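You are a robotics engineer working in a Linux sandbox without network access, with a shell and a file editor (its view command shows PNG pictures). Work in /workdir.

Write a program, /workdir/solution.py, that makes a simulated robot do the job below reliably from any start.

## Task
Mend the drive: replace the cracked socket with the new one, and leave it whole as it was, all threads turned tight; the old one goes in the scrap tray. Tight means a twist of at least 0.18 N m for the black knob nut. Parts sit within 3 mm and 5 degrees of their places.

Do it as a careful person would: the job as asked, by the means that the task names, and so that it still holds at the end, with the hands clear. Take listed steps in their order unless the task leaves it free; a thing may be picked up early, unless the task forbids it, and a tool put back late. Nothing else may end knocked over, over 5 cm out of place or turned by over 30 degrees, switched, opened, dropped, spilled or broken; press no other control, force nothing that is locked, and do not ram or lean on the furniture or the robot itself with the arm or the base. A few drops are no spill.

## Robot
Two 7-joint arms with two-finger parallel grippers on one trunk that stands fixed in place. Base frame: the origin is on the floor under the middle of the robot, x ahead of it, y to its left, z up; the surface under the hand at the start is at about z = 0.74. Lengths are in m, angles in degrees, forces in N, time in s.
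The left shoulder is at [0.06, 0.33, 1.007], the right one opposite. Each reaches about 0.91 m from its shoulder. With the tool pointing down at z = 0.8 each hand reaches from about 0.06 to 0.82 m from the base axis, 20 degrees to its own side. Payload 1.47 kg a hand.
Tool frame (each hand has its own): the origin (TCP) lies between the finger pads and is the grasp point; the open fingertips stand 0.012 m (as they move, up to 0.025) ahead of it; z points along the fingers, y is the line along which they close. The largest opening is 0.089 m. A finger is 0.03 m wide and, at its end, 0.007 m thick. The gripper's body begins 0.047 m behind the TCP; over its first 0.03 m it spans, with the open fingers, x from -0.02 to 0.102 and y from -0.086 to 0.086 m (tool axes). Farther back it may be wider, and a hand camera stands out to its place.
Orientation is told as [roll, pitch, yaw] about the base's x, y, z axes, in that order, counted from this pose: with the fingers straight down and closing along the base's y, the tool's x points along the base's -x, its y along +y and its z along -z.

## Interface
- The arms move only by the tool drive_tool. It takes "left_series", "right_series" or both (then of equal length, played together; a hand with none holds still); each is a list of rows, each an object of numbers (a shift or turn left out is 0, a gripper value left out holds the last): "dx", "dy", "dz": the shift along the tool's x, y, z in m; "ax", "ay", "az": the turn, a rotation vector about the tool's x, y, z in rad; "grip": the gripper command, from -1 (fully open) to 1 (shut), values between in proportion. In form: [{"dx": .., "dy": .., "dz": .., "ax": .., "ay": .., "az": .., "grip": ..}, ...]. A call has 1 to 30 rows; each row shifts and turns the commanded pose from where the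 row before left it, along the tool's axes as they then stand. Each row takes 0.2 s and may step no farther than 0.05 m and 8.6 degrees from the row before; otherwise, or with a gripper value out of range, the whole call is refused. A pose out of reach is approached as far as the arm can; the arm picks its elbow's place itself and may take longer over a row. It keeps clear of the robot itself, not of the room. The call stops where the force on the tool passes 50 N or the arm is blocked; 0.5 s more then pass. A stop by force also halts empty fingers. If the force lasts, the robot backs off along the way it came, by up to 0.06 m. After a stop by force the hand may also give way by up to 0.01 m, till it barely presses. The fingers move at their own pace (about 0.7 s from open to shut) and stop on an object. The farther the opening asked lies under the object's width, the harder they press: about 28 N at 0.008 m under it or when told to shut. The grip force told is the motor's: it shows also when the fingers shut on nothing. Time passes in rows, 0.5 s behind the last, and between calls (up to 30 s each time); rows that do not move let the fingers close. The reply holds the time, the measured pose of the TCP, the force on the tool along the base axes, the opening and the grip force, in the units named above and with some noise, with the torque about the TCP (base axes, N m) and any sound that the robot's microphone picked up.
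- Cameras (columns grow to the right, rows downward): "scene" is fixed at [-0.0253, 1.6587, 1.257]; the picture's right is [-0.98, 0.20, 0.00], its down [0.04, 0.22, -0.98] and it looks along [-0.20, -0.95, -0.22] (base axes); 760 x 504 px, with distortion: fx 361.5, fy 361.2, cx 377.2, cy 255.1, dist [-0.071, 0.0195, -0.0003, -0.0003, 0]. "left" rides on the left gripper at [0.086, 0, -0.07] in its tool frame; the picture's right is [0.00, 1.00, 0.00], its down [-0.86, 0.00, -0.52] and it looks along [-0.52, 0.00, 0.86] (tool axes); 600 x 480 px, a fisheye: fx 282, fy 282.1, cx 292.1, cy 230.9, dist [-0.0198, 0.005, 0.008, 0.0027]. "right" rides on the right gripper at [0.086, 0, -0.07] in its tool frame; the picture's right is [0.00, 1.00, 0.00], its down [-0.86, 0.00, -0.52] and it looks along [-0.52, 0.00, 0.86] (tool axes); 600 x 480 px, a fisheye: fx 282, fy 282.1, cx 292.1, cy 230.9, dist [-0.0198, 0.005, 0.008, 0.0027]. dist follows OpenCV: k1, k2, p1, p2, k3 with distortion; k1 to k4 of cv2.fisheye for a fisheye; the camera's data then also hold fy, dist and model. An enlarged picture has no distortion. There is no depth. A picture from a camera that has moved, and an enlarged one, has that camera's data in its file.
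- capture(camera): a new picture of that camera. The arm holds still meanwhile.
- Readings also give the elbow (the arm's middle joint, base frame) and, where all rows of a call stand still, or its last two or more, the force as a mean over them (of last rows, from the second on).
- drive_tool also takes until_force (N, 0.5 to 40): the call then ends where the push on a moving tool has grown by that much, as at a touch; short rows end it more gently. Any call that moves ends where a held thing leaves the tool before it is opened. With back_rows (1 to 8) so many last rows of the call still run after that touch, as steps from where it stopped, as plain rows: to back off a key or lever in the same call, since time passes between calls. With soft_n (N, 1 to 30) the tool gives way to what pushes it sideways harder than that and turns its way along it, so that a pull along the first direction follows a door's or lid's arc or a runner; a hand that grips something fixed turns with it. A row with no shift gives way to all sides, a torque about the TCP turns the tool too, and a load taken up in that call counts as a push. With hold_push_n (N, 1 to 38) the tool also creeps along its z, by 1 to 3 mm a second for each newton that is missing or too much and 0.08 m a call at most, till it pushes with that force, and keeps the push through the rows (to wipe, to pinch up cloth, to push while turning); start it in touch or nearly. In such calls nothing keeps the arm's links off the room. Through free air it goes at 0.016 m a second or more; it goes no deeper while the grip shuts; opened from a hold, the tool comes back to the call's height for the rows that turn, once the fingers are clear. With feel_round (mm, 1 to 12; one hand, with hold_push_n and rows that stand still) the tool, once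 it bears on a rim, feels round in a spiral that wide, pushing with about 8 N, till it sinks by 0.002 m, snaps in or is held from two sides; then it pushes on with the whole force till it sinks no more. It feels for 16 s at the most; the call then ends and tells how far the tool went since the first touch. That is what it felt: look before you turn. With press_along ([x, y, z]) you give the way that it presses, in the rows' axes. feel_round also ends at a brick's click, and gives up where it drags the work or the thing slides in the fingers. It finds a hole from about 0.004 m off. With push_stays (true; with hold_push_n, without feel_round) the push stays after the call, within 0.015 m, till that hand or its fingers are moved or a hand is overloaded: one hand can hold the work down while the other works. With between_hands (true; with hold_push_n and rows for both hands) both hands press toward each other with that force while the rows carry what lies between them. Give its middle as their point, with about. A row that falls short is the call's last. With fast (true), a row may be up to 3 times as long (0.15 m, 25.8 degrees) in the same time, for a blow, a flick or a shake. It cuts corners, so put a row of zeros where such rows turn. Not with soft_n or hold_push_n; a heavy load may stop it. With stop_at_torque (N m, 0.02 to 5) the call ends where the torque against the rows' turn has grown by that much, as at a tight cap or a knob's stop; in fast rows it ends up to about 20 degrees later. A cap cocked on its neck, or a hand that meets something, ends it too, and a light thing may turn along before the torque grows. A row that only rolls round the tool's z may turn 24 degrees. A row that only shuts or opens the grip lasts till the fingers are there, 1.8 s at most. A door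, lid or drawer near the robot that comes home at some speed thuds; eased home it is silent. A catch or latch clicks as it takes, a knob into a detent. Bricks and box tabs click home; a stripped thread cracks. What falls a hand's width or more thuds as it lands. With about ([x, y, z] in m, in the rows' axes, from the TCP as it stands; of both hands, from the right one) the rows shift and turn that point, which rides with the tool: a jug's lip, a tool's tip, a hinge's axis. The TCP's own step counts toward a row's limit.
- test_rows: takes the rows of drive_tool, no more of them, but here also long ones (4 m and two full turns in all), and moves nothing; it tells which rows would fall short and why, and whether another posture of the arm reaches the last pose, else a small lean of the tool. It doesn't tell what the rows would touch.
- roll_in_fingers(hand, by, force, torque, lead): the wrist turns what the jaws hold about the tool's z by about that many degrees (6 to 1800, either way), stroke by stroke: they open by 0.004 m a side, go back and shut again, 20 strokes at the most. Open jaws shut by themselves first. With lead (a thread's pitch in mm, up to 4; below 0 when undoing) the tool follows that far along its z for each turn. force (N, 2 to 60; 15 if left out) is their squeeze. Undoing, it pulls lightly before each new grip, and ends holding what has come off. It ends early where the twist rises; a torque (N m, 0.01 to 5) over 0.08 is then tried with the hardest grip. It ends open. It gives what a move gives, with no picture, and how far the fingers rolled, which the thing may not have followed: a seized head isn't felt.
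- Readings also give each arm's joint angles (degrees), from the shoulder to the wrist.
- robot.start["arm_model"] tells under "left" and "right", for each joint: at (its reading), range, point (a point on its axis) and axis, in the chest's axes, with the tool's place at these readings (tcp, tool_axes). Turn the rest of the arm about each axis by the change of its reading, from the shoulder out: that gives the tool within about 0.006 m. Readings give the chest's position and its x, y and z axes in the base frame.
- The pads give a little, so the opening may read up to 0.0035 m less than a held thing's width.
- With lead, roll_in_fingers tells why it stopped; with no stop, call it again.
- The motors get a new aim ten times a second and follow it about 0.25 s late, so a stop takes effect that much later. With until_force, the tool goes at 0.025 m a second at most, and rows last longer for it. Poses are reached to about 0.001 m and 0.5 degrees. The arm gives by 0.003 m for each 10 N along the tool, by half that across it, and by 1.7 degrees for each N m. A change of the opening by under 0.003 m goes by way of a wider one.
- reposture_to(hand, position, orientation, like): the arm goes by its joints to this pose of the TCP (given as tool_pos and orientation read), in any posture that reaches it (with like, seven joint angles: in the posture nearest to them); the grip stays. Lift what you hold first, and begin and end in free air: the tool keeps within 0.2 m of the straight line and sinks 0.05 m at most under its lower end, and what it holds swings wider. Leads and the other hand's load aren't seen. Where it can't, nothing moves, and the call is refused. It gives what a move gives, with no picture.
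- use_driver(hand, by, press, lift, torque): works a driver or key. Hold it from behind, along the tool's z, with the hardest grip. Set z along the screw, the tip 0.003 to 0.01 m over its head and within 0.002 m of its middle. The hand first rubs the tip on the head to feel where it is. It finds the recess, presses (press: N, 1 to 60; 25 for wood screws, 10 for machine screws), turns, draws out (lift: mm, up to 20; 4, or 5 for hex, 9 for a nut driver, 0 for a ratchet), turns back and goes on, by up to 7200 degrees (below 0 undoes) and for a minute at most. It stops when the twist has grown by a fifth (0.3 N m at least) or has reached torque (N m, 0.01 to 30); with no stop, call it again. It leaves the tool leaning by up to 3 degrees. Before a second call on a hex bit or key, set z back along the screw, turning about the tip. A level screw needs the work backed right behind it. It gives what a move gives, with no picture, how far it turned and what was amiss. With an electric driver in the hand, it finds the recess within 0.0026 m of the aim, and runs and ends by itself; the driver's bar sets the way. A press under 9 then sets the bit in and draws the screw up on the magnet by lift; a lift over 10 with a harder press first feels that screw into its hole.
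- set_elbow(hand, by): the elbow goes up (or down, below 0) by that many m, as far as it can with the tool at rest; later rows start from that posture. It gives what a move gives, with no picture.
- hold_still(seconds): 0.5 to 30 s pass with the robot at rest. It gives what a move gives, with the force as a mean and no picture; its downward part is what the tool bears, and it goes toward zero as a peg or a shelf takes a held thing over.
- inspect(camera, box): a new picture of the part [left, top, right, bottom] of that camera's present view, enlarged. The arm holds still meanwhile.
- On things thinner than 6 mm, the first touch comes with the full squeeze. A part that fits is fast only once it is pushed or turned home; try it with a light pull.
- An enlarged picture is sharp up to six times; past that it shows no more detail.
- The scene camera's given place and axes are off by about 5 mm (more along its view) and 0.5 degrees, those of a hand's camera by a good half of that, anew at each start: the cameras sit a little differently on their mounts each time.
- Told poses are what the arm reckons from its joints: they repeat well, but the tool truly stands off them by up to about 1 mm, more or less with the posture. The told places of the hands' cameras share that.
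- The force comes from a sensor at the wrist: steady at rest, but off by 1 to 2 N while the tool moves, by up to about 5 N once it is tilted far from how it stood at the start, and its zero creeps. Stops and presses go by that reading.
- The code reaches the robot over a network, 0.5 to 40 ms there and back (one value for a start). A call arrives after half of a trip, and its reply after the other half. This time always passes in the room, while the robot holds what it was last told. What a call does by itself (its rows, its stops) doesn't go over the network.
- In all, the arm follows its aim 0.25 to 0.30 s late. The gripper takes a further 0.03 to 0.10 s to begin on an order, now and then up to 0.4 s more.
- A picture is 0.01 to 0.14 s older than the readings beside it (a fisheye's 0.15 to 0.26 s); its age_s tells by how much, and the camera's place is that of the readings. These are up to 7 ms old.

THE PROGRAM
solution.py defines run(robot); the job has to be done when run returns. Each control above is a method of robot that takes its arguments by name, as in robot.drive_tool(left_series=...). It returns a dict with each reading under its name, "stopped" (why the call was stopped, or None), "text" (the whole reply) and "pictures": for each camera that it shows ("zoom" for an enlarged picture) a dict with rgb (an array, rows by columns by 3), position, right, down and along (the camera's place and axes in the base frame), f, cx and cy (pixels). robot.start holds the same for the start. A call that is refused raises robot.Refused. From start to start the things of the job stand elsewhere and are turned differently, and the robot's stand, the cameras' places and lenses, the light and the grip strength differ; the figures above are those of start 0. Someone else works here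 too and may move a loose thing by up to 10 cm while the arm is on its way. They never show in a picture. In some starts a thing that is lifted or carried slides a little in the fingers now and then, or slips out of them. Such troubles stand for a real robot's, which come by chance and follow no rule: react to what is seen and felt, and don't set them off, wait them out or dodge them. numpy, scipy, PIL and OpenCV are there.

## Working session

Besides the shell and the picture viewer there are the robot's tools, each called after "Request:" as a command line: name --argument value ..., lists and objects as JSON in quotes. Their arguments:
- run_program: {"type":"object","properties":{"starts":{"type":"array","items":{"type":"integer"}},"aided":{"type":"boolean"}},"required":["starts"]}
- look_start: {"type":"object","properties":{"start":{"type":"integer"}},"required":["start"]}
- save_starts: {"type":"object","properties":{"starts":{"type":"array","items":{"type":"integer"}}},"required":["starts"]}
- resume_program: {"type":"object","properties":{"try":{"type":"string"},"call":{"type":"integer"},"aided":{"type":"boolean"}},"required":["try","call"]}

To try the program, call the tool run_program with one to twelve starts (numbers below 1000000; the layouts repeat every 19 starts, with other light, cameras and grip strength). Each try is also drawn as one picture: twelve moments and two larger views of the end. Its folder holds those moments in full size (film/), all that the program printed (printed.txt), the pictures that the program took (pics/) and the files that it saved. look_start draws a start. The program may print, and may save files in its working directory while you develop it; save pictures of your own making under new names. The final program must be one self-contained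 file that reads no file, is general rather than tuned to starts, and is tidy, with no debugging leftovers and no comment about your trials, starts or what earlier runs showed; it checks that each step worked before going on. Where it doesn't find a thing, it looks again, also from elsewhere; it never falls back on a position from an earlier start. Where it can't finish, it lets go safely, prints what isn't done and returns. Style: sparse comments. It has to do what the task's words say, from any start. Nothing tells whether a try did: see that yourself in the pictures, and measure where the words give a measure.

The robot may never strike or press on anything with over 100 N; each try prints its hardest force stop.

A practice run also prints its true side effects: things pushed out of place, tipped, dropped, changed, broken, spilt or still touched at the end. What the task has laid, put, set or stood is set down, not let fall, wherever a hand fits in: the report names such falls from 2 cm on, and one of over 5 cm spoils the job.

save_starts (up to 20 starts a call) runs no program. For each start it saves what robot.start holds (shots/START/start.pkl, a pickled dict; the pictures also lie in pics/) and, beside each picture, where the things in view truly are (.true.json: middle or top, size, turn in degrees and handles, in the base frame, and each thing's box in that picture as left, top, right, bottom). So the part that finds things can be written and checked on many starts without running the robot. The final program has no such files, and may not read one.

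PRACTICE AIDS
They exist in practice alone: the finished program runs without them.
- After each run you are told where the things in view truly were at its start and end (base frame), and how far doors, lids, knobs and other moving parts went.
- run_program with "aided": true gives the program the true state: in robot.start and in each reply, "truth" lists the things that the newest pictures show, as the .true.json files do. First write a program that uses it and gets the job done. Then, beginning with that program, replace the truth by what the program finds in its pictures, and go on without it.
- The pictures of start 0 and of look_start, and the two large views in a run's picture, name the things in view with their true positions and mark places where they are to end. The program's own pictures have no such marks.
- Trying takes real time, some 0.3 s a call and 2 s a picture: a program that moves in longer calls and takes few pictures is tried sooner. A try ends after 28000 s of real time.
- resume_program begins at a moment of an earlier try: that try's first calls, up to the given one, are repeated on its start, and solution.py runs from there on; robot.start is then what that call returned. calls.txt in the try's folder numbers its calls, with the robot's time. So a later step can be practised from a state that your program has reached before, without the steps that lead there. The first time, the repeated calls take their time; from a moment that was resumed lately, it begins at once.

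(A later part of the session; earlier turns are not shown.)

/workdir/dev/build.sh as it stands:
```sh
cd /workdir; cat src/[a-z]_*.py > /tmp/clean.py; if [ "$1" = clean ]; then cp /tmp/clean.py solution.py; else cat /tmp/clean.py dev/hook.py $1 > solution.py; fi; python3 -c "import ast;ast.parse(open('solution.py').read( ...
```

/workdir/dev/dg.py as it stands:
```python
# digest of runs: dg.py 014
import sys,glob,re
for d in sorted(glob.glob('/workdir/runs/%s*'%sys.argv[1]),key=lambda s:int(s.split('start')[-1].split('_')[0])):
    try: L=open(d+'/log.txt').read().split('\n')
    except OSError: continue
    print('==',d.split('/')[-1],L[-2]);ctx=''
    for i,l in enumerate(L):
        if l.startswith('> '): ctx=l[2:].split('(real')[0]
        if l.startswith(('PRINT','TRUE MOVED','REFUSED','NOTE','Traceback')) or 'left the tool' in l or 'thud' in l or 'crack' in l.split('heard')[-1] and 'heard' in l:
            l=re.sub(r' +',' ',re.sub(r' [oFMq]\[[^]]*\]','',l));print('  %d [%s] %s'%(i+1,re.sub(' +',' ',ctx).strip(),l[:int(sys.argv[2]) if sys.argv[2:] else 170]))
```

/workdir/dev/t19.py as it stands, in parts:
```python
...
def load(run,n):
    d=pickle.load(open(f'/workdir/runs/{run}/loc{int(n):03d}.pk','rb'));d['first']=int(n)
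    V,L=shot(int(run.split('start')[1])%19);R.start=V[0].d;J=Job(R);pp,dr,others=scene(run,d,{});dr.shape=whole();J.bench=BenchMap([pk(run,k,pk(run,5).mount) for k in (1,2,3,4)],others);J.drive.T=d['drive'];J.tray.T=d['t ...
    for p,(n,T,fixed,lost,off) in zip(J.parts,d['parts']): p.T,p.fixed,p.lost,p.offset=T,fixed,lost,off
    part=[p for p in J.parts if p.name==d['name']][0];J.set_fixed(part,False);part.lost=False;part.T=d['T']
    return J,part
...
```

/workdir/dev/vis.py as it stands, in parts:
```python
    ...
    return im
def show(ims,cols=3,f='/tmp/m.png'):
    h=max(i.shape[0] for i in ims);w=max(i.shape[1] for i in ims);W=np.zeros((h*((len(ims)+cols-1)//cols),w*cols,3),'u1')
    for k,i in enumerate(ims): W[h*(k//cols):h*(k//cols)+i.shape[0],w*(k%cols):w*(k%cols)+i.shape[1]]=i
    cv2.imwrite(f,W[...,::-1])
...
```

Request:
run_program --starts '[200,201,202,203,204,205,206,207,208,209,210,211]'

```text
start 200: the program ran to its end; ended at 1044 s after 572 calls; force stops 0; side effects: none; picture: runs/032_start200/film.png
truly, at the start (base frame, m): drive frame middle [0.568, 0.191, 0.805], turned -85.0 degrees; new socket middle [0.448, 0.143, 0.752], turned -48.0 degrees; keeper block middle [0.579, 0.144, 0.846], turned -85.0 degrees; drive motor middle [0.557, 0.219, 0.816], turned -85.0 degrees; pulley guard middle [0.575, 0.192, 0.872], turned -85.0 degrees; tension spring pack middle [0.53, 0.16, 0.864], turned -85.0 degrees; black knob nut middle [0.566, 0.296, 0.873], turned -85.0 degrees; black knob nut middle [0.584, 0.087, 0.873], turned -85.0 degrees; cracked socket middle [0.577, 0.162, 0.828], turned -85.0 degrees; scrap tray top [0.561, -0.026, 0.744], turned -176.0 degrees; scrap tray middle [0.561, -0.026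, 0.752], turned -179.0 degrees; drive leaflet middle [0.809, 0.176, 0.873], turned -86.0 degrees
truly, at the end (base frame, m): drive frame middle [0.566, 0.191, 0.805], turned -85.0 degrees; new socket middle [0.575, 0.163, 0.828], turned -85.0 degrees; keeper block middle [0.577, 0.145, 0.846], turned -85.0 degrees; drive motor middle [0.555, 0.219, 0.816], turned -85.0 degrees; pulley guard middle [0.573, 0.192, 0.872], turned -85.0 degrees; tension spring pack middle [0.528, 0.16, 0.864], turned -85.0 degrees; black knob nut middle [0.564, 0.297, 0.873], turned 85.0 degrees; black knob nut middle [0.582, 0.087, 0.873], turned -35.0 degrees; cracked socket middle [0.56, -0.026, 0.756], turned -135.0 degrees; scrap tray top [0.561, -0.026, 0.744], turned -176.0 degrees; brass thumb nut middle [0.525, -0.625, 0.748], turned -90.0 degrees
second knob nut: it slipped out of the fingers
spring pack: the spring pack is not where it was
The drive is mended.

start 201: the program ran to its end; ended at 1533 s after 984 calls; force stops 0; side effects: none; picture: runs/032_start201/film.png
truly, at the start (base frame, m): drive frame middle [0.658, 0.081, 0.805], turned -65.0 degrees; new socket middle [0.48, -0.063, 0.752], turned -143.0 degrees; keeper block middle [0.684, 0.04, 0.846], turned -65.0 degrees; drive motor middle [0.638, 0.104, 0.816], turned -65.0 degrees; pulley guard middle [0.664, 0.084, 0.872], turned -65.0 degrees; tension spring pack middle [0.632, 0.039, 0.864], turned -65.0 degrees; black knob nut middle [0.619, 0.179, 0.873], turned -65.0 degrees; black knob nut middle [0.708, -0.011, 0.873], turned -65.0 degrees; cracked socket middle [0.676, 0.057, 0.828], turned -65.0 degrees; scrap tray top [0.583, -0.246, 0.744], turned -117.0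 degrees; scrap tray middle [0.583, -0.246, 0.752], turned -120.0 degrees
truly, at the end (base frame, m): drive frame middle [0.657, 0.081, 0.805], turned -65.0 degrees; new socket middle [0.676, 0.057, 0.828], turned -65.0 degrees; keeper block middle [0.684, 0.04, 0.846], turned -65.0 degrees; drive motor middle [0.638, 0.103, 0.816], turned -66.0 degrees; pulley guard middle [0.663, 0.084, 0.872], turned -65.0 degrees; tension spring pack middle [0.631, 0.039, 0.864], turned -64.0 degrees; black knob nut middle [0.619, 0.179, 0.873], turned 62.0 degrees; black knob nut middle [0.707, -0.012, 0.873], turned -19.0 degrees; cracked socket middle [0.585, -0.245, 0.756], turned -89.0 degrees; scrap tray top [0.583, -0.246, 0.744], turned -117.0 degrees
motor: it slipped out of the fingers
The drive is mended.

start 202: the program ran to its end; ended at 939 s after 509 calls; force stops 0; side effects: none; picture: runs/032_start202/film.png
truly, at the start (base frame, m): drive frame middle [0.55, 0.135, 0.805], turned -122.0 degrees; new socket middle [0.557, -0.112, 0.752], turned 37.0 degrees; keeper block middle [0.53, 0.091, 0.846], turned -122.0 degrees; drive motor middle [0.558, 0.164, 0.816], turned -122.0 degrees; pulley guard middle [0.556, 0.132, 0.872], turned -122.0 degrees; tension spring pack middle [0.501, 0.133, 0.864], turned -122.0 degrees; black knob nut middle [0.611, 0.221, 0.873], turned -122.0 degrees; black knob nut middle [0.5, 0.042, 0.873], turned -122.0 degrees; cracked socket middle [0.54, 0.107, 0.828], turned -122.0 degrees; scrap tray top [0.716, -0.354, 0.744], turned -126.0 degrees
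truly, at the end (base frame, m): drive frame middle [0.549, 0.136, 0.805], turned -122.0 degrees; new socket middle [0.54, 0.107, 0.828], turned -122.0 degrees; keeper block middle [0.53, 0.091, 0.846], turned -122.0 degrees; drive motor middle [0.558, 0.164, 0.816], turned -122.0 degrees; pulley guard middle [0.556, 0.131, 0.872], turned -122.0 degrees; tension spring pack middle [0.5, 0.134, 0.864], turned -122.0 degrees; black knob nut middle [0.61, 0.221, 0.873], turned -152.0 degrees; black knob nut middle [0.5, 0.043, 0.873], turned 45.0 degrees; cracked socket middle [0.717, -0.354, 0.756], turned -99.0 degrees; scrap tray top [0.716, -0.354, 0.744], turned -126.0 degrees
The drive is mended.

start 203: the program ran to its end; ended at 984 s after 523 calls; force stops 0; side effects: none; picture: runs/032_start203/film.png
truly, at the start (base frame, m): drive frame middle [0.656, 0.112, 0.805], turned -110.0 degrees; new socket middle [0.547, -0.215, 0.752], turned 101.0 degrees; keeper block middle [0.646, 0.065, 0.846], turned -110.0 degrees; drive motor middle [0.658, 0.142, 0.816], turned -110.0 degrees; pulley guard middle [0.662, 0.11, 0.872], turned -110.0 degrees; tension spring pack middle [0.608, 0.1, 0.864], turned -110.0 degrees; black knob nut middle [0.698, 0.208, 0.873], turned -110.0 degrees; black knob nut middle [0.627, 0.011, 0.873], turned -110.0 degrees; cracked socket middle [0.652, 0.082, 0.828], turned -110.0 degrees; scrap tray top [0.753, -0.293, 0.744], turned -88.0 degrees
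truly, at the end (base frame, m): drive frame middle [0.654, 0.112, 0.805], turned -110.0 degrees; new socket middle [0.651, 0.082, 0.828], turned -110.0 degrees; keeper block middle [0.644, 0.065, 0.846], turned -110.0 degrees; drive motor middle [0.657, 0.142, 0.816], turned -110.0 degrees; pulley guard middle [0.661, 0.109, 0.872], turned -110.0 degrees; tension spring pack middle [0.606, 0.101, 0.864], turned -110.0 degrees; black knob nut middle [0.697, 0.208, 0.873], turned -164.0 degrees; black knob nut middle [0.624, 0.011, 0.873], turned 57.0 degrees; cracked socket middle [0.751, -0.293, 0.756], turned -91.0 degrees; scrap tray top [0.753, -0.293, 0.744], turned -88.0 degrees
The drive is mended.

start 204: the program ran to its end; ended at 1147 s after 622 calls; force stops 0; side effects: none; picture: runs/032_start204/film.png
truly, at the start (base frame, m): drive frame middle [0.631, 0.149, 0.805], turned -91.0 degrees; new socket middle [0.456, 0.125, 0.752], turned -137.0 degrees; keeper block middle [0.636, 0.101, 0.846], turned -91.0 degrees; drive motor middle [0.623, 0.177, 0.816], turned -91.0 degrees; pulley guard middle [0.637, 0.149, 0.872], turned -91.0 degrees; tension spring pack middle [0.589, 0.122, 0.864], turned -91.0 degrees; black knob nut middle [0.639, 0.254, 0.873], turned -91.0 degrees; black knob nut middle [0.635, 0.044, 0.873], turned -91.0 degrees; cracked socket middle [0.637, 0.119, 0.828], turned -91.0 degrees; scrap tray top [0.628, -0.271, 0.744], turned -80.0 degrees
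truly, at the end (base frame, m): drive frame middle [0.63, 0.149, 0.805], turned -91.0 degrees; new socket middle [0.635, 0.12, 0.828], turned -91.0 degrees; keeper block middle [0.635, 0.101, 0.846], turned -91.0 degrees; drive motor middle [0.622, 0.179, 0.816], turned -93.0 degrees; pulley guard middle [0.637, 0.149, 0.872], turned -91.0 degrees; tension spring pack middle [0.588, 0.122, 0.864], turned -91.0 degrees; black knob nut middle [0.638, 0.254, 0.873], turned 78.0 degrees; black knob nut middle [0.634, 0.044, 0.873], turned 93.0 degrees; cracked socket middle [0.627, -0.27, 0.756], turned -84.0 degrees; scrap tray top [0.628, -0.271, 0.744], turned -80.0 degrees
spring pack: it has popped out again
second knob nut: it slipped out of the fingers
first knob nut: the first knob nut is not where it was
The drive is mended.

start 205: the program ran to its end; ended at 997 s after 527 calls; force stops 0; side effects: none; picture: runs/032_start205/film.png
truly, at the start (base frame, m): drive frame middle [0.612, 0.194, 0.805], turned -123.0 degrees; new socket middle [0.592, -0.038, 0.752], turned -113.0 degrees; keeper block middle [0.591, 0.15, 0.846], turned -123.0 degrees; drive motor middle [0.62, 0.222, 0.816], turned -123.0 degrees; pulley guard middle [0.617, 0.19, 0.872], turned -123.0 degrees; tension spring pack middle [0.562, 0.194, 0.864], turned -123.0 degrees; black knob nut middle [0.675, 0.278, 0.873], turned -123.0 degrees; black knob nut middle [0.559, 0.102, 0.873], turned -123.0 degrees; cracked socket middle [0.601, 0.165, 0.828], turned -123.0 degrees; scrap tray top [0.555, -0.249, 0.744], turned -90.0 degrees; scrap tray middle [0.555, -0.249, 0.752], turned -92.0 degrees
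truly, at the end (base frame, m): drive frame middle [0.611, 0.195, 0.805], turned -123.0 degrees; new socket middle [0.601, 0.166, 0.828], turned -123.0 degrees; keeper block middle [0.591, 0.151, 0.846], turned -123.0 degrees; drive motor middle [0.62, 0.224, 0.816], turned -123.0 degrees; pulley guard middle [0.617, 0.191, 0.872], turned -123.0 degrees; tension spring pack middle [0.561, 0.194, 0.864], turned -122.0 degrees; black knob nut middle [0.673, 0.279, 0.873], turned -157.0 degrees; black knob nut middle [0.56, 0.103, 0.873], turned 37.0 degrees; cracked socket middle [0.553, -0.248, 0.756], turned 57.0 degrees; scrap tray top [0.555, -0.249, 0.744], turned -90.0 degrees
cracked socket: it does not come loose
The drive is mended.

start 206: the program ran to its end; ended at 940 s after 512 calls; force stops 0; side effects: none; picture: runs/032_start206/film.png
truly, at the start (base frame, m): drive frame middle [0.532, 0.165, 0.805], turned -126.0 degrees; new socket middle [0.609, -0.054, 0.752], turned -157.0 degrees; keeper block middle [0.51, 0.122, 0.846], turned -126.0 degrees; drive motor middle [0.542, 0.193, 0.816], turned -126.0 degrees; pulley guard middle [0.538, 0.161, 0.872], turned -126.0 degrees; tension spring pack middle [0.483, 0.167, 0.864], turned -126.0 degrees; black knob nut middle [0.599, 0.246, 0.873], turned -126.0 degrees; black knob nut middle [0.476, 0.076, 0.873], turned -126.0 degrees; cracked socket middle [0.52, 0.137, 0.828], turned -126.0 degrees; scrap tray top [0.686, -0.276, 0.744], turned -79.0 degrees; scrap tray middle [0.686, -0.276, 0.752], turned -82.0 degrees
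truly, at the end (base frame, m): drive frame middle [0.531, 0.166, 0.805], turned -126.0 degrees; new socket middle [0.519, 0.138, 0.828], turned -126.0 degrees; keeper block middle [0.508, 0.123, 0.846], turned -125.0 degrees; drive motor middle [0.541, 0.194, 0.816], turned -126.0 degrees; pulley guard middle [0.536, 0.161, 0.872], turned -126.0 degrees; tension spring pack middle [0.481, 0.168, 0.864], turned -125.0 degrees; black knob nut middle [0.597, 0.247, 0.873], turned -157.0 degrees; black knob nut middle [0.475, 0.077, 0.873], turned 142.0 degrees; cracked socket middle [0.683, -0.274, 0.756], turned -82.0 degrees; scrap tray top [0.686, -0.276, 0.744], turned -79.0 degrees
The drive is mended.

start 207: the program ran to its end; ended at 1561 s after 775 calls; force stops 7, the hardest at 63 N; side effects: none; picture: runs/032_start207/film.png
truly, at the start (base frame, m): drive frame middle [0.644, 0.135, 0.805], turned -13.0 degrees; new socket middle [0.683, -0.171, 0.752], turned -175.0 degrees; keeper block middle [0.692, 0.13, 0.846], turned -13.0 degrees; drive motor middle [0.614, 0.133, 0.816], turned -13.0 degrees; pulley guard middle [0.645, 0.141, 0.872], turned -13.0 degrees; tension spring pack middle [0.661, 0.088, 0.864], turned -13.0 degrees; black knob nut middle [0.543, 0.165, 0.873], turned -13.0 degrees; black knob nut middle [0.747, 0.117, 0.873], turned -13.0 degrees; cracked socket middle [0.674, 0.134, 0.828], turned -13.0 degrees; scrap tray top [0.789, -0.315, 0.744], turned -78.0 degrees
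truly, at the end (base frame, m): drive frame middle [0.507, 0.024, 0.805], turned -56.0 degrees; new socket middle [0.529, 0.003, 0.828], turned -55.0 degrees; keeper block middle [0.54, -0.012, 0.846], turned -56.0 degrees; drive motor middle [0.483, 0.043, 0.816], turned -57.0 degrees; pulley guard middle [0.513, 0.027, 0.872], turned -56.0 degrees; tension spring pack middle [0.488, -0.022, 0.864], turned -55.0 degrees; black knob nut middle [0.454, 0.115, 0.873], turned 129.0 degrees; black knob nut middle [0.571, -0.059, 0.873], turned 45.0 degrees; cracked socket middle [0.789, -0.316, 0.756], turned -96.0 degrees; scrap tray top [0.789, -0.315, 0.744], turned -78.0 degrees
keeper: it slipped out of the fingers
new socket: the drive is not where it was
new socket: the right hand was stopped in row 8 (right hand): the force on the tool passed its limit at 50 N (the readings are from after the stop); the commanded pose is now the measured one
new socket: the right hand fell short of its aim
new socket: the right hand fell short of its aim
new socket: the right hand fell short of its aim
new socket: the right hand was stopped in row 10 (right hand): the force on the tool passed its limit at 63 N (the readings are from after the stop); the commanded pose is now the measured one
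new socket: the right hand was stopped in row 12 (right hand): the force on the tool passed its limit at 50 N (the readings are from after the stop); the commanded pose is now the measured one
new socket: the right hand was stopped in row 3 (right hand): the force on the tool passed its limit at 50 N (the readings are from after the stop); the commanded pose is now the measured one
new socket: the right hand was stopped in row 9 (right hand): the force on the tool passed its limit at 50 N (the readings are from after the stop); the commanded pose is now the measured one
new socket: the right hand was stopped in row 4 (right hand): the force on the tool passed its limit at 55 N (the readings are from after the stop); the commanded pose is now the measured one
new socket: it slipped out of the fingers
The drive is mended.

start 208: the program ran to its end; ended at 905 s after 499 calls; force stops 0; side effects: none; picture: runs/032_start208/film.png
truly, at the start (base frame, m): drive frame middle [0.633, 0.146, 0.805], turned -125.0 degrees; new socket middle [0.723, -0.042, 0.752], turned 151.0 degrees; keeper block middle [0.611, 0.103, 0.846], turned -125.0 degrees; drive motor middle [0.643, 0.174, 0.816], turned -125.0 degrees; pulley guard middle [0.638, 0.142, 0.872], turned -125.0 degrees; tension spring pack middle [0.583, 0.147, 0.864], turned -125.0 degrees; black knob nut middle [0.699, 0.228, 0.873], turned -125.0 degrees; black knob nut middle [0.578, 0.056, 0.873], turned -125.0 degrees; cracked socket middle [0.621, 0.118, 0.828], turned -125.0 degrees; scrap tray top [0.563, -0.121, 0.744], turned 33.0 degrees; scrap tray middle [0.563, -0.121, 0.752], turned 30.0 degrees
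truly, at the end (base frame, m): drive frame middle [0.632, 0.146, 0.805], turned -125.0 degrees; new socket middle [0.621, 0.118, 0.828], turned -125.0 degrees; keeper block middle [0.61, 0.103, 0.846], turned -126.0 degrees; drive motor middle [0.642, 0.174, 0.816], turned -126.0 degrees; pulley guard middle [0.638, 0.142, 0.872], turned -125.0 degrees; tension spring pack middle [0.583, 0.148, 0.864], turned -125.0 degrees; black knob nut middle [0.698, 0.228, 0.873], turned -157.0 degrees; black knob nut middle [0.577, 0.057, 0.873], turned -179.0 degrees; cracked socket middle [0.564, -0.122, 0.756], turned -135.0 degrees; scrap tray top [0.563, -0.121, 0.744], turned 33.0 degrees
The drive is mended.

start 209: the program ran to its end; ended at 1030 s after 539 calls; force stops 0; side effects: none; picture: runs/032_start209/film.png
truly, at the start (base frame, m): drive frame middle [0.564, 0.118, 0.805], turned -100.0 degrees; new socket middle [0.359, 0.041, 0.752], turned -84.0 degrees; keeper block middle [0.562, 0.069, 0.846], turned -100.0 degrees; drive motor middle [0.56, 0.147, 0.816], turned -100.0 degrees; pulley guard middle [0.57, 0.117, 0.872], turned -100.0 degrees; tension spring pack middle [0.518, 0.098, 0.864], turned -100.0 degrees; black knob nut middle [0.587, 0.22, 0.873], turned -100.0 degrees; black knob nut middle [0.553, 0.013, 0.873], turned -100.0 degrees; cracked socket middle [0.565, 0.088, 0.828], turned -100.0 degrees; scrap tray top [0.458, -0.145, 0.744], turned -58.0 degrees; scrap tray middle [0.458, -0.145, 0.752], turned -60.0 degrees
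truly, at the end (base frame, m): drive frame middle [0.562, 0.118, 0.805], turned -100.0 degrees; new socket middle [0.564, 0.088, 0.828], turned -101.0 degrees; keeper block middle [0.561, 0.07, 0.846], turned -100.0 degrees; drive motor middle [0.559, 0.148, 0.816], turned -99.0 degrees; pulley guard middle [0.569, 0.118, 0.872], turned -100.0 degrees; tension spring pack middle [0.517, 0.098, 0.864], turned -100.0 degrees; black knob nut middle [0.586, 0.221, 0.873], turned 70.0 degrees; black knob nut middle [0.551, 0.014, 0.873], turned 48.0 degrees; cracked socket middle [0.459, -0.145, 0.756], turned -105.0 degrees; scrap tray top [0.458, -0.145, 0.744], turned -58.0 degrees
first knob nut: the first knob nut is not where it was
The drive is mended.

start 210: the program ran to its end; ended at 897 s after 493 calls; force stops 0; side effects: none; picture: runs/032_start210/film.png
truly, at the start (base frame, m): drive frame middle [0.539, 0.235, 0.805], turned -132.0 degrees; new socket middle [0.663, 0.054, 0.752], turned -25.0 degrees; keeper block middle [0.511, 0.195, 0.846], turned -132.0 degrees; drive motor middle [0.552, 0.262, 0.816], turned -132.0 degrees; pulley guard middle [0.543, 0.231, 0.872], turned -132.0 degrees; tension spring pack middle [0.489, 0.243, 0.864], turned -132.0 degrees; black knob nut middle [0.614, 0.308, 0.873], turned -132.0 degrees; black knob nut middle [0.473, 0.153, 0.873], turned -132.0 degrees; cracked socket middle [0.524, 0.209, 0.828], turned -132.0 degrees; scrap tray top [0.484, -0.113, 0.744], turned -41.0 degrees; scrap tray middle [0.484, -0.113, 0.752], turned -44.0 degrees
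truly, at the end (base frame, m): drive frame middle [0.538, 0.236, 0.805], turned -132.0 degrees; new socket middle [0.523, 0.21, 0.828], turned -132.0 degrees; keeper block middle [0.511, 0.196, 0.846], turned -133.0 degrees; drive motor middle [0.551, 0.263, 0.816], turned -133.0 degrees; pulley guard middle [0.543, 0.231, 0.872], turned -132.0 degrees; tension spring pack middle [0.488, 0.243, 0.864], turned -133.0 degrees; black knob nut middle [0.613, 0.309, 0.873], turned -148.0 degrees; black knob nut middle [0.472, 0.154, 0.873], turned -162.0 degrees; cracked socket middle [0.483, -0.111, 0.756], turned 166.0 degrees; scrap tray top [0.484, -0.113, 0.744], turned -41.0 degrees; brass thumb nut middle [0.525, -0.625, 0.748], turned -90.0 degrees
The drive is mended.

start 211: the program ran to its end; ended at 1047 s after 552 calls; force stops 0; side effects: none; picture: runs/032_start211/film.png
truly, at the start (base frame, m): drive frame middle [0.601, 0.149, 0.805], turned -81.0 degrees; new socket middle [0.424, 0.09, 0.752], turned -81.0 degrees; keeper block middle [0.614, 0.102, 0.846], turned -81.0 degrees; drive motor middle [0.588, 0.176, 0.816], turned -81.0 degrees; pulley guard middle [0.607, 0.15, 0.872], turned -81.0 degrees; tension spring pack middle [0.564, 0.116, 0.864], turned -81.0 degrees; black knob nut middle [0.592, 0.254, 0.873], turned -81.0 degrees; black knob nut middle [0.623, 0.046, 0.873], turned -81.0 degrees; cracked socket middle [0.612, 0.121, 0.828], turned -81.0 degrees; scrap tray top [0.553, -0.223, 0.744], turned -86.0 degrees; scrap tray middle [0.553, -0.223, 0.752], turned -89.0 degrees
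truly, at the end (base frame, m): drive frame middle [0.6, 0.149, 0.805], turned -81.0 degrees; new socket middle [0.611, 0.121, 0.828], turned -82.0 degrees; keeper block middle [0.613, 0.102, 0.846], turned -81.0 degrees; drive motor middle [0.588, 0.176, 0.816], turned -81.0 degrees; pulley guard middle [0.605, 0.149, 0.872], turned -81.0 degrees; tension spring pack middle [0.563, 0.115, 0.864], turned -81.0 degrees; black knob nut middle [0.59, 0.254, 0.873], turned 64.0 degrees; black knob nut middle [0.622, 0.046, 0.873], turned 44.0 degrees; cracked socket middle [0.555, -0.224, 0.756], turned -120.0 degrees; scrap tray top [0.553, -0.223, 0.744], turned -86.0 degrees
new socket: the new socket is not where it was
The drive is mended.
```

View /workdir/runs/032_start207/film.png

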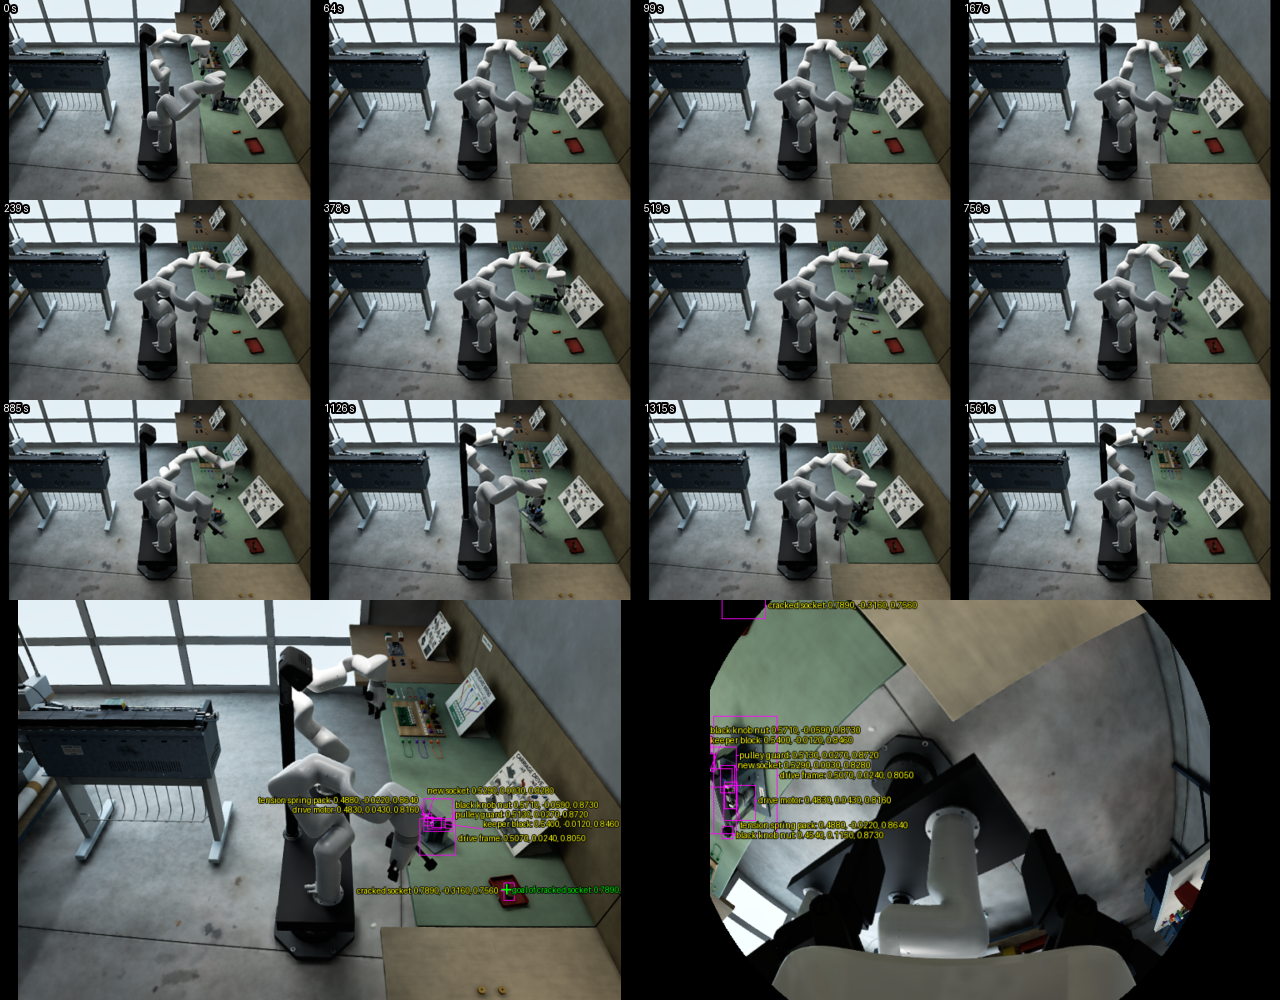

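```bash
cd /workdir; ls runs/032_start207 | head; ls runs/032_start207/pics | wc -l; sed -n 300,306p runs/032_start207/calls.txt | cut -c1-400; grep -n -i "stopped\|passed\|left the" runs/032_start207/calls.txt | cut -c1-200 | head -30
```

```text
calls.txt
film
film.png
pics
printed.txt
solution.py
280
300 573.0 s drive_tool
301 573.2 s inspect
302 581.6 s drive_tool
303 582.6 s reposture_to
304 583.7 s drive_tool
305 584.0 s capture
306 586.9 s reposture_to
```

```bash
cd /workdir; bash dev/build.sh
```

```text
1996 solution.py
```

Request:
run_program --starts '[207,201,204,205]' --aided true

```text
start 207: the program ran to its end; ended at 1285 s after 653 calls; force stops 0; side effects: none; picture: runs/033_start207/film.png
truly, at the start (base frame, m): drive frame middle [0.644, 0.135, 0.805], turned -13.0 degrees; new socket middle [0.683, -0.171, 0.752], turned -175.0 degrees; keeper block middle [0.692, 0.13, 0.846], turned -13.0 degrees; drive motor middle [0.614, 0.133, 0.816], turned -13.0 degrees; pulley guard middle [0.645, 0.141, 0.872], turned -13.0 degrees; tension spring pack middle [0.661, 0.088, 0.864], turned -13.0 degrees; black knob nut middle [0.543, 0.165, 0.873], turned -13.0 degrees; black knob nut middle [0.747, 0.117, 0.873], turned -13.0 degrees; cracked socket middle [0.674, 0.134, 0.828], turned -13.0 degrees; scrap tray top [0.789, -0.315, 0.744], turned -78.0 degrees
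truly, at the end (base frame, m): drive frame middle [0.642, 0.134, 0.805], turned -14.0 degrees; new socket middle [0.672, 0.133, 0.828], turned -13.0 degrees; keeper block middle [0.69, 0.129, 0.846], turned -14.0 degrees; drive motor middle [0.612, 0.133, 0.816], turned -14.0 degrees; pulley guard middle [0.644, 0.14, 0.872], turned -14.0 degrees; tension spring pack middle [0.659, 0.087, 0.864], turned -13.0 degrees; black knob nut middle [0.541, 0.165, 0.873], turned 152.0 degrees; black knob nut middle [0.745, 0.115, 0.873], turned 23.0 degrees; cracked socket middle [0.788, -0.317, 0.756], turned -81.0 degrees; scrap tray top [0.789, -0.315, 0.744], turned -78.0 degrees
motor: the motor is not where it was
The drive is mended.

start 201: the program ran to its end; ended at 1439 s after 928 calls; force stops 0; side effects: none; picture: runs/033_start201/film.png
truly, at the start (base frame, m): drive frame middle [0.658, 0.081, 0.805], turned -65.0 degrees; new socket middle [0.48, -0.063, 0.752], turned -143.0 degrees; keeper block middle [0.684, 0.04, 0.846], turned -65.0 degrees; drive motor middle [0.638, 0.104, 0.816], turned -65.0 degrees; pulley guard middle [0.664, 0.084, 0.872], turned -65.0 degrees; tension spring pack middle [0.632, 0.039, 0.864], turned -65.0 degrees; black knob nut middle [0.619, 0.179, 0.873], turned -65.0 degrees; black knob nut middle [0.708, -0.011, 0.873], turned -65.0 degrees; cracked socket middle [0.676, 0.057, 0.828], turned -65.0 degrees; scrap tray top [0.583, -0.246, 0.744], turned -117.0 degrees; scrap tray middle [0.583, -0.246, 0.752], turned -120.0 degrees
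truly, at the end (base frame, m): drive frame middle [0.657, 0.081, 0.805], turned -65.0 degrees; new socket middle [0.675, 0.057, 0.828], turned -65.0 degrees; keeper block middle [0.683, 0.04, 0.846], turned -65.0 degrees; drive motor middle [0.637, 0.104, 0.816], turned -66.0 degrees; pulley guard middle [0.663, 0.084, 0.872], turned -65.0 degrees; tension spring pack middle [0.63, 0.039, 0.864], turned -65.0 degrees; black knob nut middle [0.618, 0.179, 0.873], turned 59.0 degrees; black knob nut middle [0.707, -0.012, 0.873], turned 0.0 degrees; cracked socket middle [0.583, -0.244, 0.756], turned -90.0 degrees; scrap tray top [0.583, -0.246, 0.744], turned -117.0 degrees
The drive is mended.

start 204: the program ran to its end; ended at 1028 s after 559 calls; force stops 0; side effects: none; picture: runs/033_start204/film.png
truly, at the start (base frame, m): drive frame middle [0.631, 0.149, 0.805], turned -91.0 degrees; new socket middle [0.456, 0.125, 0.752], turned -137.0 degrees; keeper block middle [0.636, 0.101, 0.846], turned -91.0 degrees; drive motor middle [0.623, 0.177, 0.816], turned -91.0 degrees; pulley guard middle [0.637, 0.149, 0.872], turned -91.0 degrees; tension spring pack middle [0.589, 0.122, 0.864], turned -91.0 degrees; black knob nut middle [0.639, 0.254, 0.873], turned -91.0 degrees; black knob nut middle [0.635, 0.044, 0.873], turned -91.0 degrees; cracked socket middle [0.637, 0.119, 0.828], turned -91.0 degrees; scrap tray top [0.628, -0.271, 0.744], turned -80.0 degrees
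truly, at the end (base frame, m): drive frame middle [0.629, 0.149, 0.805], turned -91.0 degrees; new socket middle [0.636, 0.12, 0.828], turned -92.0 degrees; keeper block middle [0.635, 0.102, 0.846], turned -91.0 degrees; drive motor middle [0.622, 0.178, 0.816], turned -91.0 degrees; pulley guard middle [0.637, 0.15, 0.872], turned -91.0 degrees; tension spring pack middle [0.587, 0.123, 0.864], turned -91.0 degrees; black knob nut middle [0.638, 0.254, 0.873], turned 78.0 degrees; black knob nut middle [0.633, 0.044, 0.873], turned 54.0 degrees; cracked socket middle [0.627, -0.271, 0.756], turned -83.0 degrees; scrap tray top [0.628, -0.271, 0.744], turned -80.0 degrees
second knob nut: the second knob nut is not where it was
The drive is mended.

start 205: the program ran to its end; ended at 910 s after 490 calls; force stops 0; side effects: none; picture: runs/033_start205/film.png
truly, at the start (base frame, m): drive frame middle [0.612, 0.194, 0.805], turned -123.0 degrees; new socket middle [0.592, -0.038, 0.752], turned -113.0 degrees; keeper block middle [0.591, 0.15, 0.846], turned -123.0 degrees; drive motor middle [0.62, 0.222, 0.816], turned -123.0 degrees; pulley guard middle [0.617, 0.19, 0.872], turned -123.0 degrees; tension spring pack middle [0.562, 0.194, 0.864], turned -123.0 degrees; black knob nut middle [0.675, 0.278, 0.873], turned -123.0 degrees; black knob nut middle [0.559, 0.102, 0.873], turned -123.0 degrees; cracked socket middle [0.601, 0.165, 0.828], turned -123.0 degrees; scrap tray top [0.555, -0.249, 0.744], turned -90.0 degrees; scrap tray middle [0.555, -0.249, 0.752], turned -92.0 degrees
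truly, at the end (base frame, m): drive frame middle [0.611, 0.194, 0.805], turned -123.0 degrees; new socket middle [0.601, 0.166, 0.828], turned -123.0 degrees; keeper block middle [0.59, 0.151, 0.846], turned -123.0 degrees; drive motor middle [0.62, 0.223, 0.816], turned -123.0 degrees; pulley guard middle [0.617, 0.191, 0.872], turned -123.0 degrees; tension spring pack middle [0.561, 0.194, 0.864], turned -123.0 degrees; black knob nut middle [0.674, 0.279, 0.873], turned -155.0 degrees; black knob nut middle [0.559, 0.103, 0.873], turned -174.0 degrees; cracked socket middle [0.554, -0.249, 0.756], turned -123.0 degrees; scrap tray top [0.555, -0.249, 0.744], turned -90.0 degrees
The drive is mended.
```

```bash
cd /workdir; cp old/solution_v8.py solution.py; python3 dev/dg.py 033 190 | head -90
```

```text
== 033_start201 END real 1692
  1106 [screw_down first knob nut] PRINT The drive is mended.
== 033_start204 END real 1150
  525 [pick left second knob nut lean 0 w29] PRINT second knob nut: the second knob nut is not where it was
  548 [recover] NOTE located True second knob nut [553.12 -62.89 741.55] y1.9 t0.7 m0.87 {[0.641, 0.356, 0.75] y28.0 t0 z[0.74, 0.76]} {[0.553, -0.064, 0.75] y-2.0 t0 z[0.74, 0.76]} loc081
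  735 [screw_down first knob nut] PRINT The drive is mended.
== 033_start205 END real 996
  667 [screw_down first knob nut] PRINT The drive is mended.
== 033_start207 END real 1449
  493 [pick left motor lean 0 w52] PRINT motor: the motor is not where it was
  515 [recover] NOTE located True motor [572.98 371.09 741.38] y-24.5 t0.1 m0.79 {[0.579, 0.351, 0.804] y-24.0 t0 z[0.74, 0.868]} loc068
  844 [screw_down first knob nut] PRINT The drive is mended.
```

```bash
cd /workdir; ls runs/032_start207/pics | sed -n 90,96p; cat runs/032_start207/pics/$(ls runs/032_start207/pics | grep json | sed -n 50p) | head -c 700; echo; ls runs/032_start207/film; grep -E "capture|inspect" runs/032_start207/calls.txt | awk '{printf "%d:%s/%s/%s ", NR, $1, $2, substr($4,1,1)}' | cut -c1-2200
```

```text
360_right.png
363_right.json
363_right.png
366_right.json
366_right.png
370_right.json
370_right.png
{"position": [0.6863, 0.1883, 0.9367], "right": [0.9753, -0.2211, 0.0053], "down": [-0.217, -0.9516, 0.2176], "along": [-0.0431, -0.2133, -0.9761], "f": 696.9, "cx": 318.3, "cy": 96.3, "age_s": 0.239}
00_0s.png
01_64s.png
02_99s.png
03_167s.png
04_239s.png
05_378s.png
06_519s.png
07_756s.png
08_885s.png
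09_1126s.png
10_1315s.png
11_1561s.png
1:5/12.0/c 2:8/16.0/c 3:11/19.8/c 4:14/23.6/c 5:18/46.5/i 6:20/50.5/i 7:79/162.8/i 8:81/167.3/i 9:86/174.9/i 10:90/180.2/i 11:92/184.4/i 12:207/420.8/i 13:209/425.4/i 14:214/434.5/i 15:219/439.8/i 16:221/443.9/i 17:224/447.5/i 18:226/451.7/i 19:231/461.6/i 20:236/467.1/i 21:238/471.0/i 22:241/474.3/i 23:243/478.6/i 24:248/486.2/i 25:253/494.4/i 26:255/498.3/i 27:259/502.8/i 28:261/507.8/i 29:266/515.5/i 30:271/521.5/i 31:273/525.5/i 32:276/529.1/i 33:284/543.0/c 34:287/547.4/c 35:290/551.8/c 36:293/561.4/i 37:297/567.3/i 38:301/573.2/i 39:305/584.0/c 40:308/588.4/c 41:311/592.8/c 42:316/602.1/c 43:319/606.2/c 44:322/610.0/c 45:325/613.8/c 46:329/619.1/i 47:331/623.0/i 48:335/632.0/i 49:337/638.0/i 50:342/647.0/i 51:346/653.7/i 52:348/657.6/i 53:351/661.0/i 54:353/668.2/i 55:379/713.7/c 56:385/724.5/c 57:388/728.9/c 58:391/733.3/c 59:396/750.5/i 60:400/756.3/i 61:404/762.0/i 62:408/775.6/c 63:411/780.0/c 64:414/784.4/c 65:419/793.1/c 66:422/797.5/c 67:425/802.0/c 68:428/813.5/i 69:432/818.9/i 70:436/824.3/i 71:443/845.4/i 72:445/849.6/i 73:448/852.6/i 74:450/855.5/i 75:452/860.1/i 76:458/870.0/i 77:463/877.6/i 78:465/881.7/i 79:468/884.8/i 80:470/891.8/i 81:472/895.4/i 82:478/906.4/i 83:483/912.9/i 84:485/916.8/i 85:488/920.4/i 86:490/926.0/i 87:492/932.9/i 88:498/943.7/i 89:513/1001.6/c 90:516/1006.0/c 91:519/1010.4/c 92:522/1021.6/i 93:526/1027.4/i 94:530/1033.2/i 95:543/1084.1/c 96:546/1088.5/c 97:549/1092.9/c 98:552/1103.0/i 99:556/1108.8/i 100:560/1114.6/i 101:567/1135.8/i 102:569/1139.9/i 103:573/1144.3/i 104:575/1150.7/i 105:580/1158.8/i 106:585/1166.2/i 107:587/1170.1/i 108:590/1173.2/i 109:592/1178.7/i 110:594/1182.1/i 111:598/1188.3/i 112:604/1199.2/i 113:610/1210.1/i 114:615/1216.4/i 115:617/1220.3/i 116:621/1224.2/i 117:623/1228.6/i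 118:625/1232.1/i 119:631/1243.0/i 120:636/1249.1/i 121:638/1253.0/i 122:641/1255.9/i 123:643/1261.7/i 124:645/1265.7/i 125:653/1279.5/i 126:656/1285.3/i 127:658/1289.5/i 128:701/1400.0/i 129:705/1406.0/i 130:707/1409.9/i 131:710/1412.7/i 132:712/1417.2/i 133:714/1420.5/i 134:722/1434.3/i 135:725/1440.2/i 136:727/1444.2/i 137:772/1556.5/i 
```

```bash
cd /workdir; cat > dev/mp.py <<'EOF'
# montage of a clean run's pictures: mp.py run first last
import sys,glob,cv2,numpy as np,json,os
run,a,b=sys.argv[1],int(sys.argv[2]),int(sys.argv[3]);ims=[]
for f in sorted(glob.glob(f'/workdir/runs/{run}/pics/*.png')):
    n=int(os.path.basename(f)[:3])
    if a<=n<=b:
        im=cv2.imread(f)[::-1,::-1];im=(255*(im/255)**.75).astype('u1');s=330/max(im.shape[:2]);im=cv2.resize(im,None,fx=s,fy=s,interpolation=cv2.INTER_AREA)
        W=np.zeros((330,330,3),'u1');W[:im.shape[0],:im.shape[1]]=im;j=json.load(open(f[:-3]+'json'))
        cv2.putText(W,os.path.basename(f)[:-4]+' %s'%np.round(j['position'],2),(3,14),0,.42,(0,255,255));ims.append(W)
c=5;ims+=[0*ims[0]]*(-len(ims)%c)
cv2.imwrite('/tmp/m.png',np.vstack([np.hstack(ims[k:k+c]) for k in range(0,len(ims),c)]))
EOF
python3 dev/mp.py 032_start207 329 425; sed -n 353,380p runs/032_start207/calls.txt | tr '\n' ';'
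```

```text
353 668.2 s inspect;354 670.8 s drive_tool;355 673.1 s drive_tool;356 674.7 s drive_tool;357 677.1 s drive_tool;358 678.6 s drive_tool;359 680.2 s drive_tool;360 681.8 s drive_tool;361 684.4 s drive_tool;362 686.0 s drive_tool;363 689.4 s drive_tool;364 691.5 s drive_tool;365 692.8 s drive_tool;366 694.4 s drive_tool;367 696.7 s drive_tool;368 697.5 s drive_tool;369 698.8 s drive_tool;370 700.4 s drive_tool;371 702.6 s drive_tool;372 704.0 s drive_tool;373 705.2 s drive_tool;374 706.5 s drive_tool;375 708.4 s reposture_to;376 709.6 s drive_tool;377 712.2 s reposture_to;378 713.4 s drive_tool;379 713.7 s capture;380 717.4 s reposture_to;
```

View /tmp/m.png

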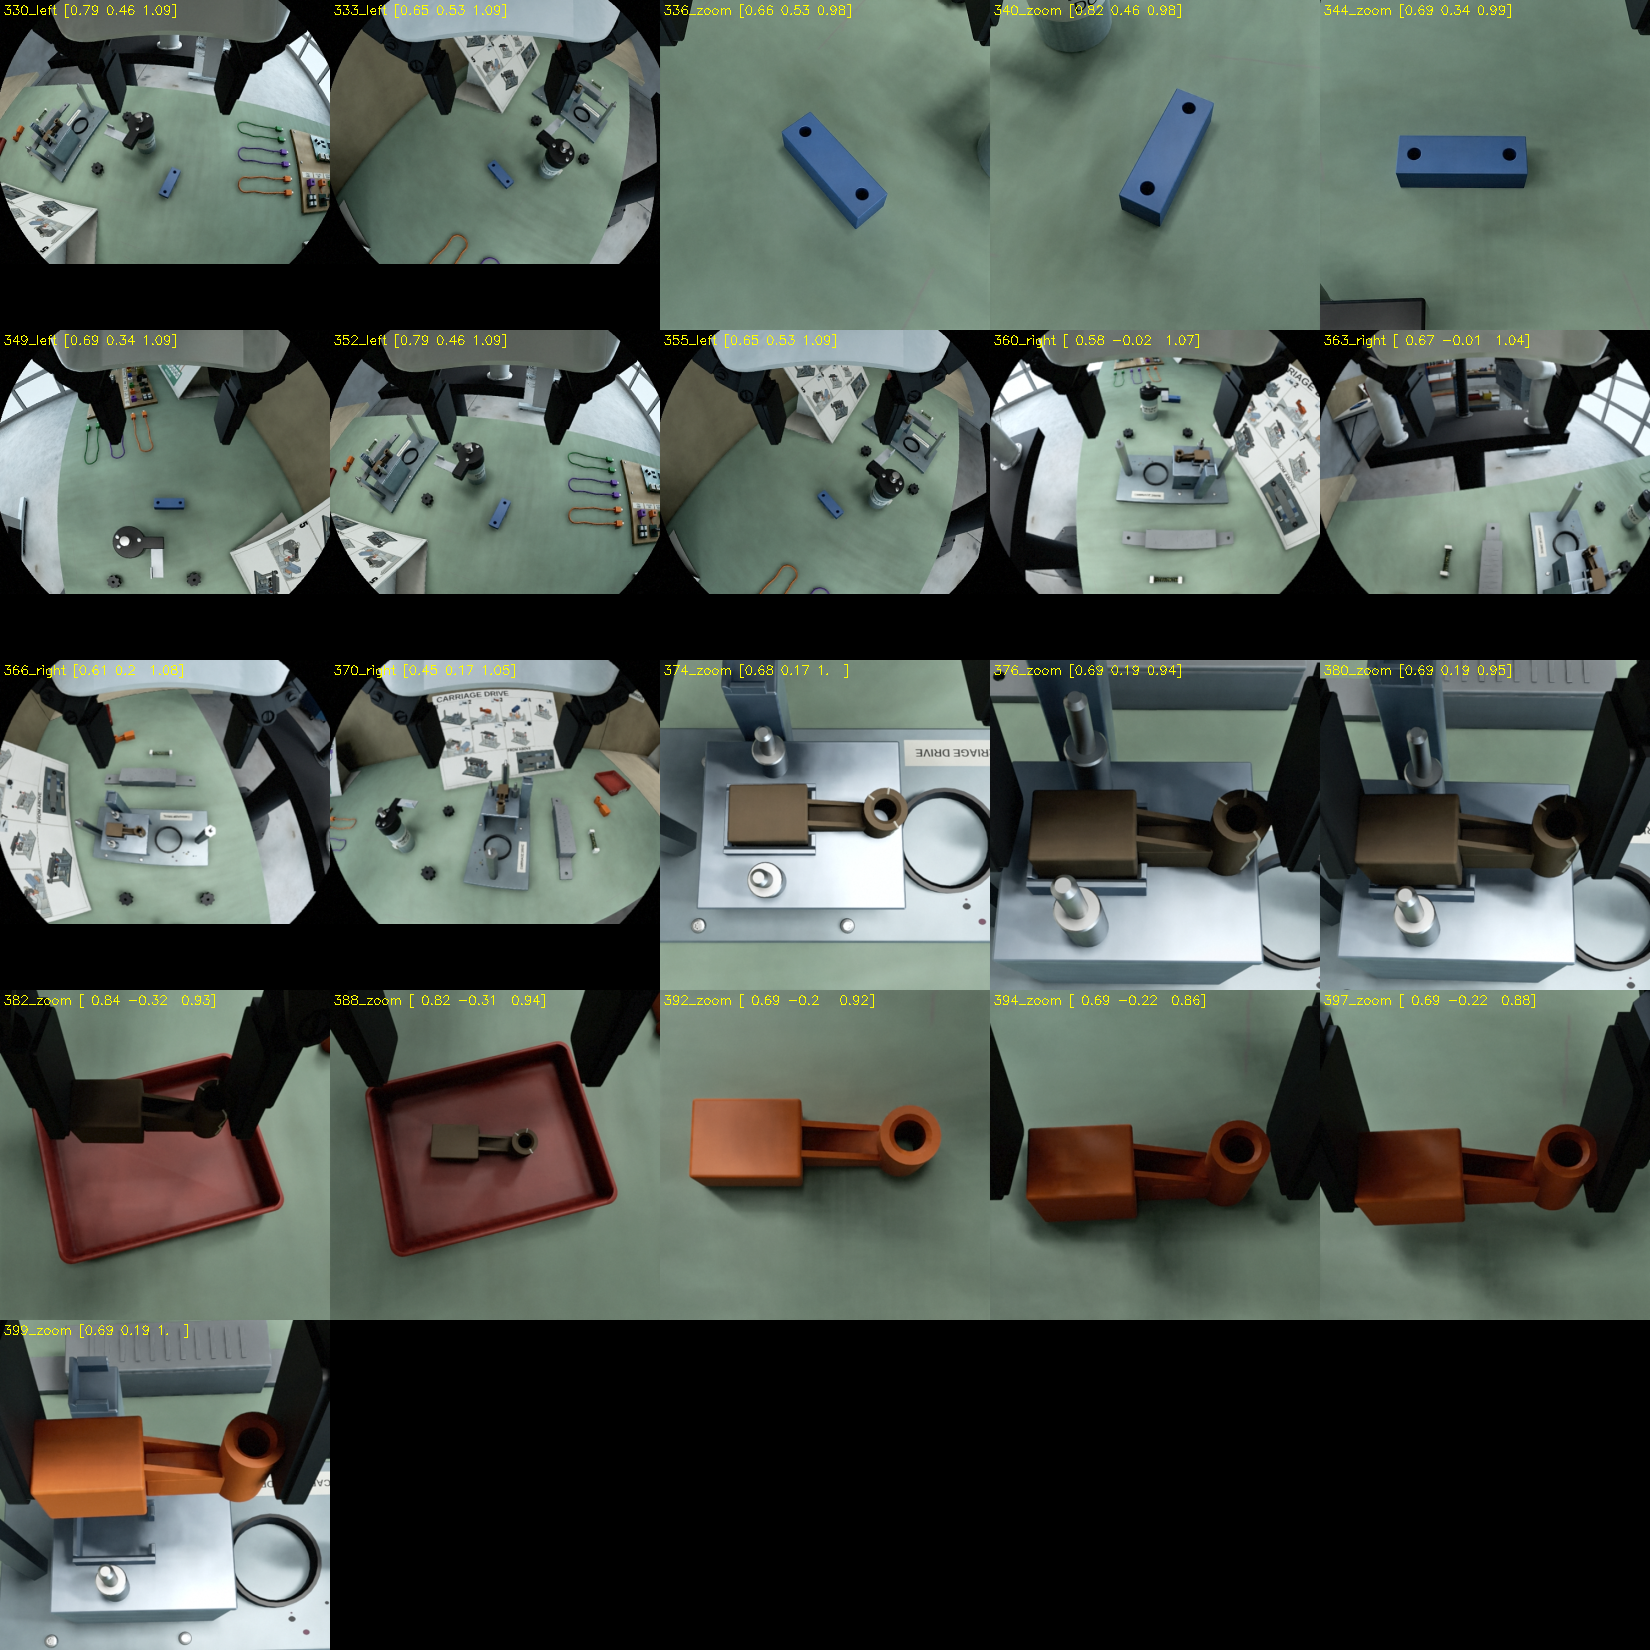

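```bash
cd /workdir; python3 dev/mp.py 032_start207 399 445; python3 - <<'EOF'
import cv2
im=cv2.imread('/tmp/m.png');cv2.imwrite('/tmp/m.png',im[:660])
EOF
grep -h "drive m0\.[0-5]" runs/033_*/log.txt runs/029_*/log.txt | grep -o "drive m0\.[0-9]*" | sort | uniq -c | tr '\n' ' '; echo; for r in runs/033_*/ runs/029_*/; do awk -v r=$r '/^> /{c=$0} /fit .*drive m0\.([0-4]|5[0-2])/{print r, c, $0}' $r/log.txt | sed 's/(real[^)]*)//; s/\[[-0-9. ]*\] [ry][^|]*|/|/g' | cut -c1-150; done
```

```text
      2 drive m0.55       1 drive m0.56       2 drive m0.57 
```

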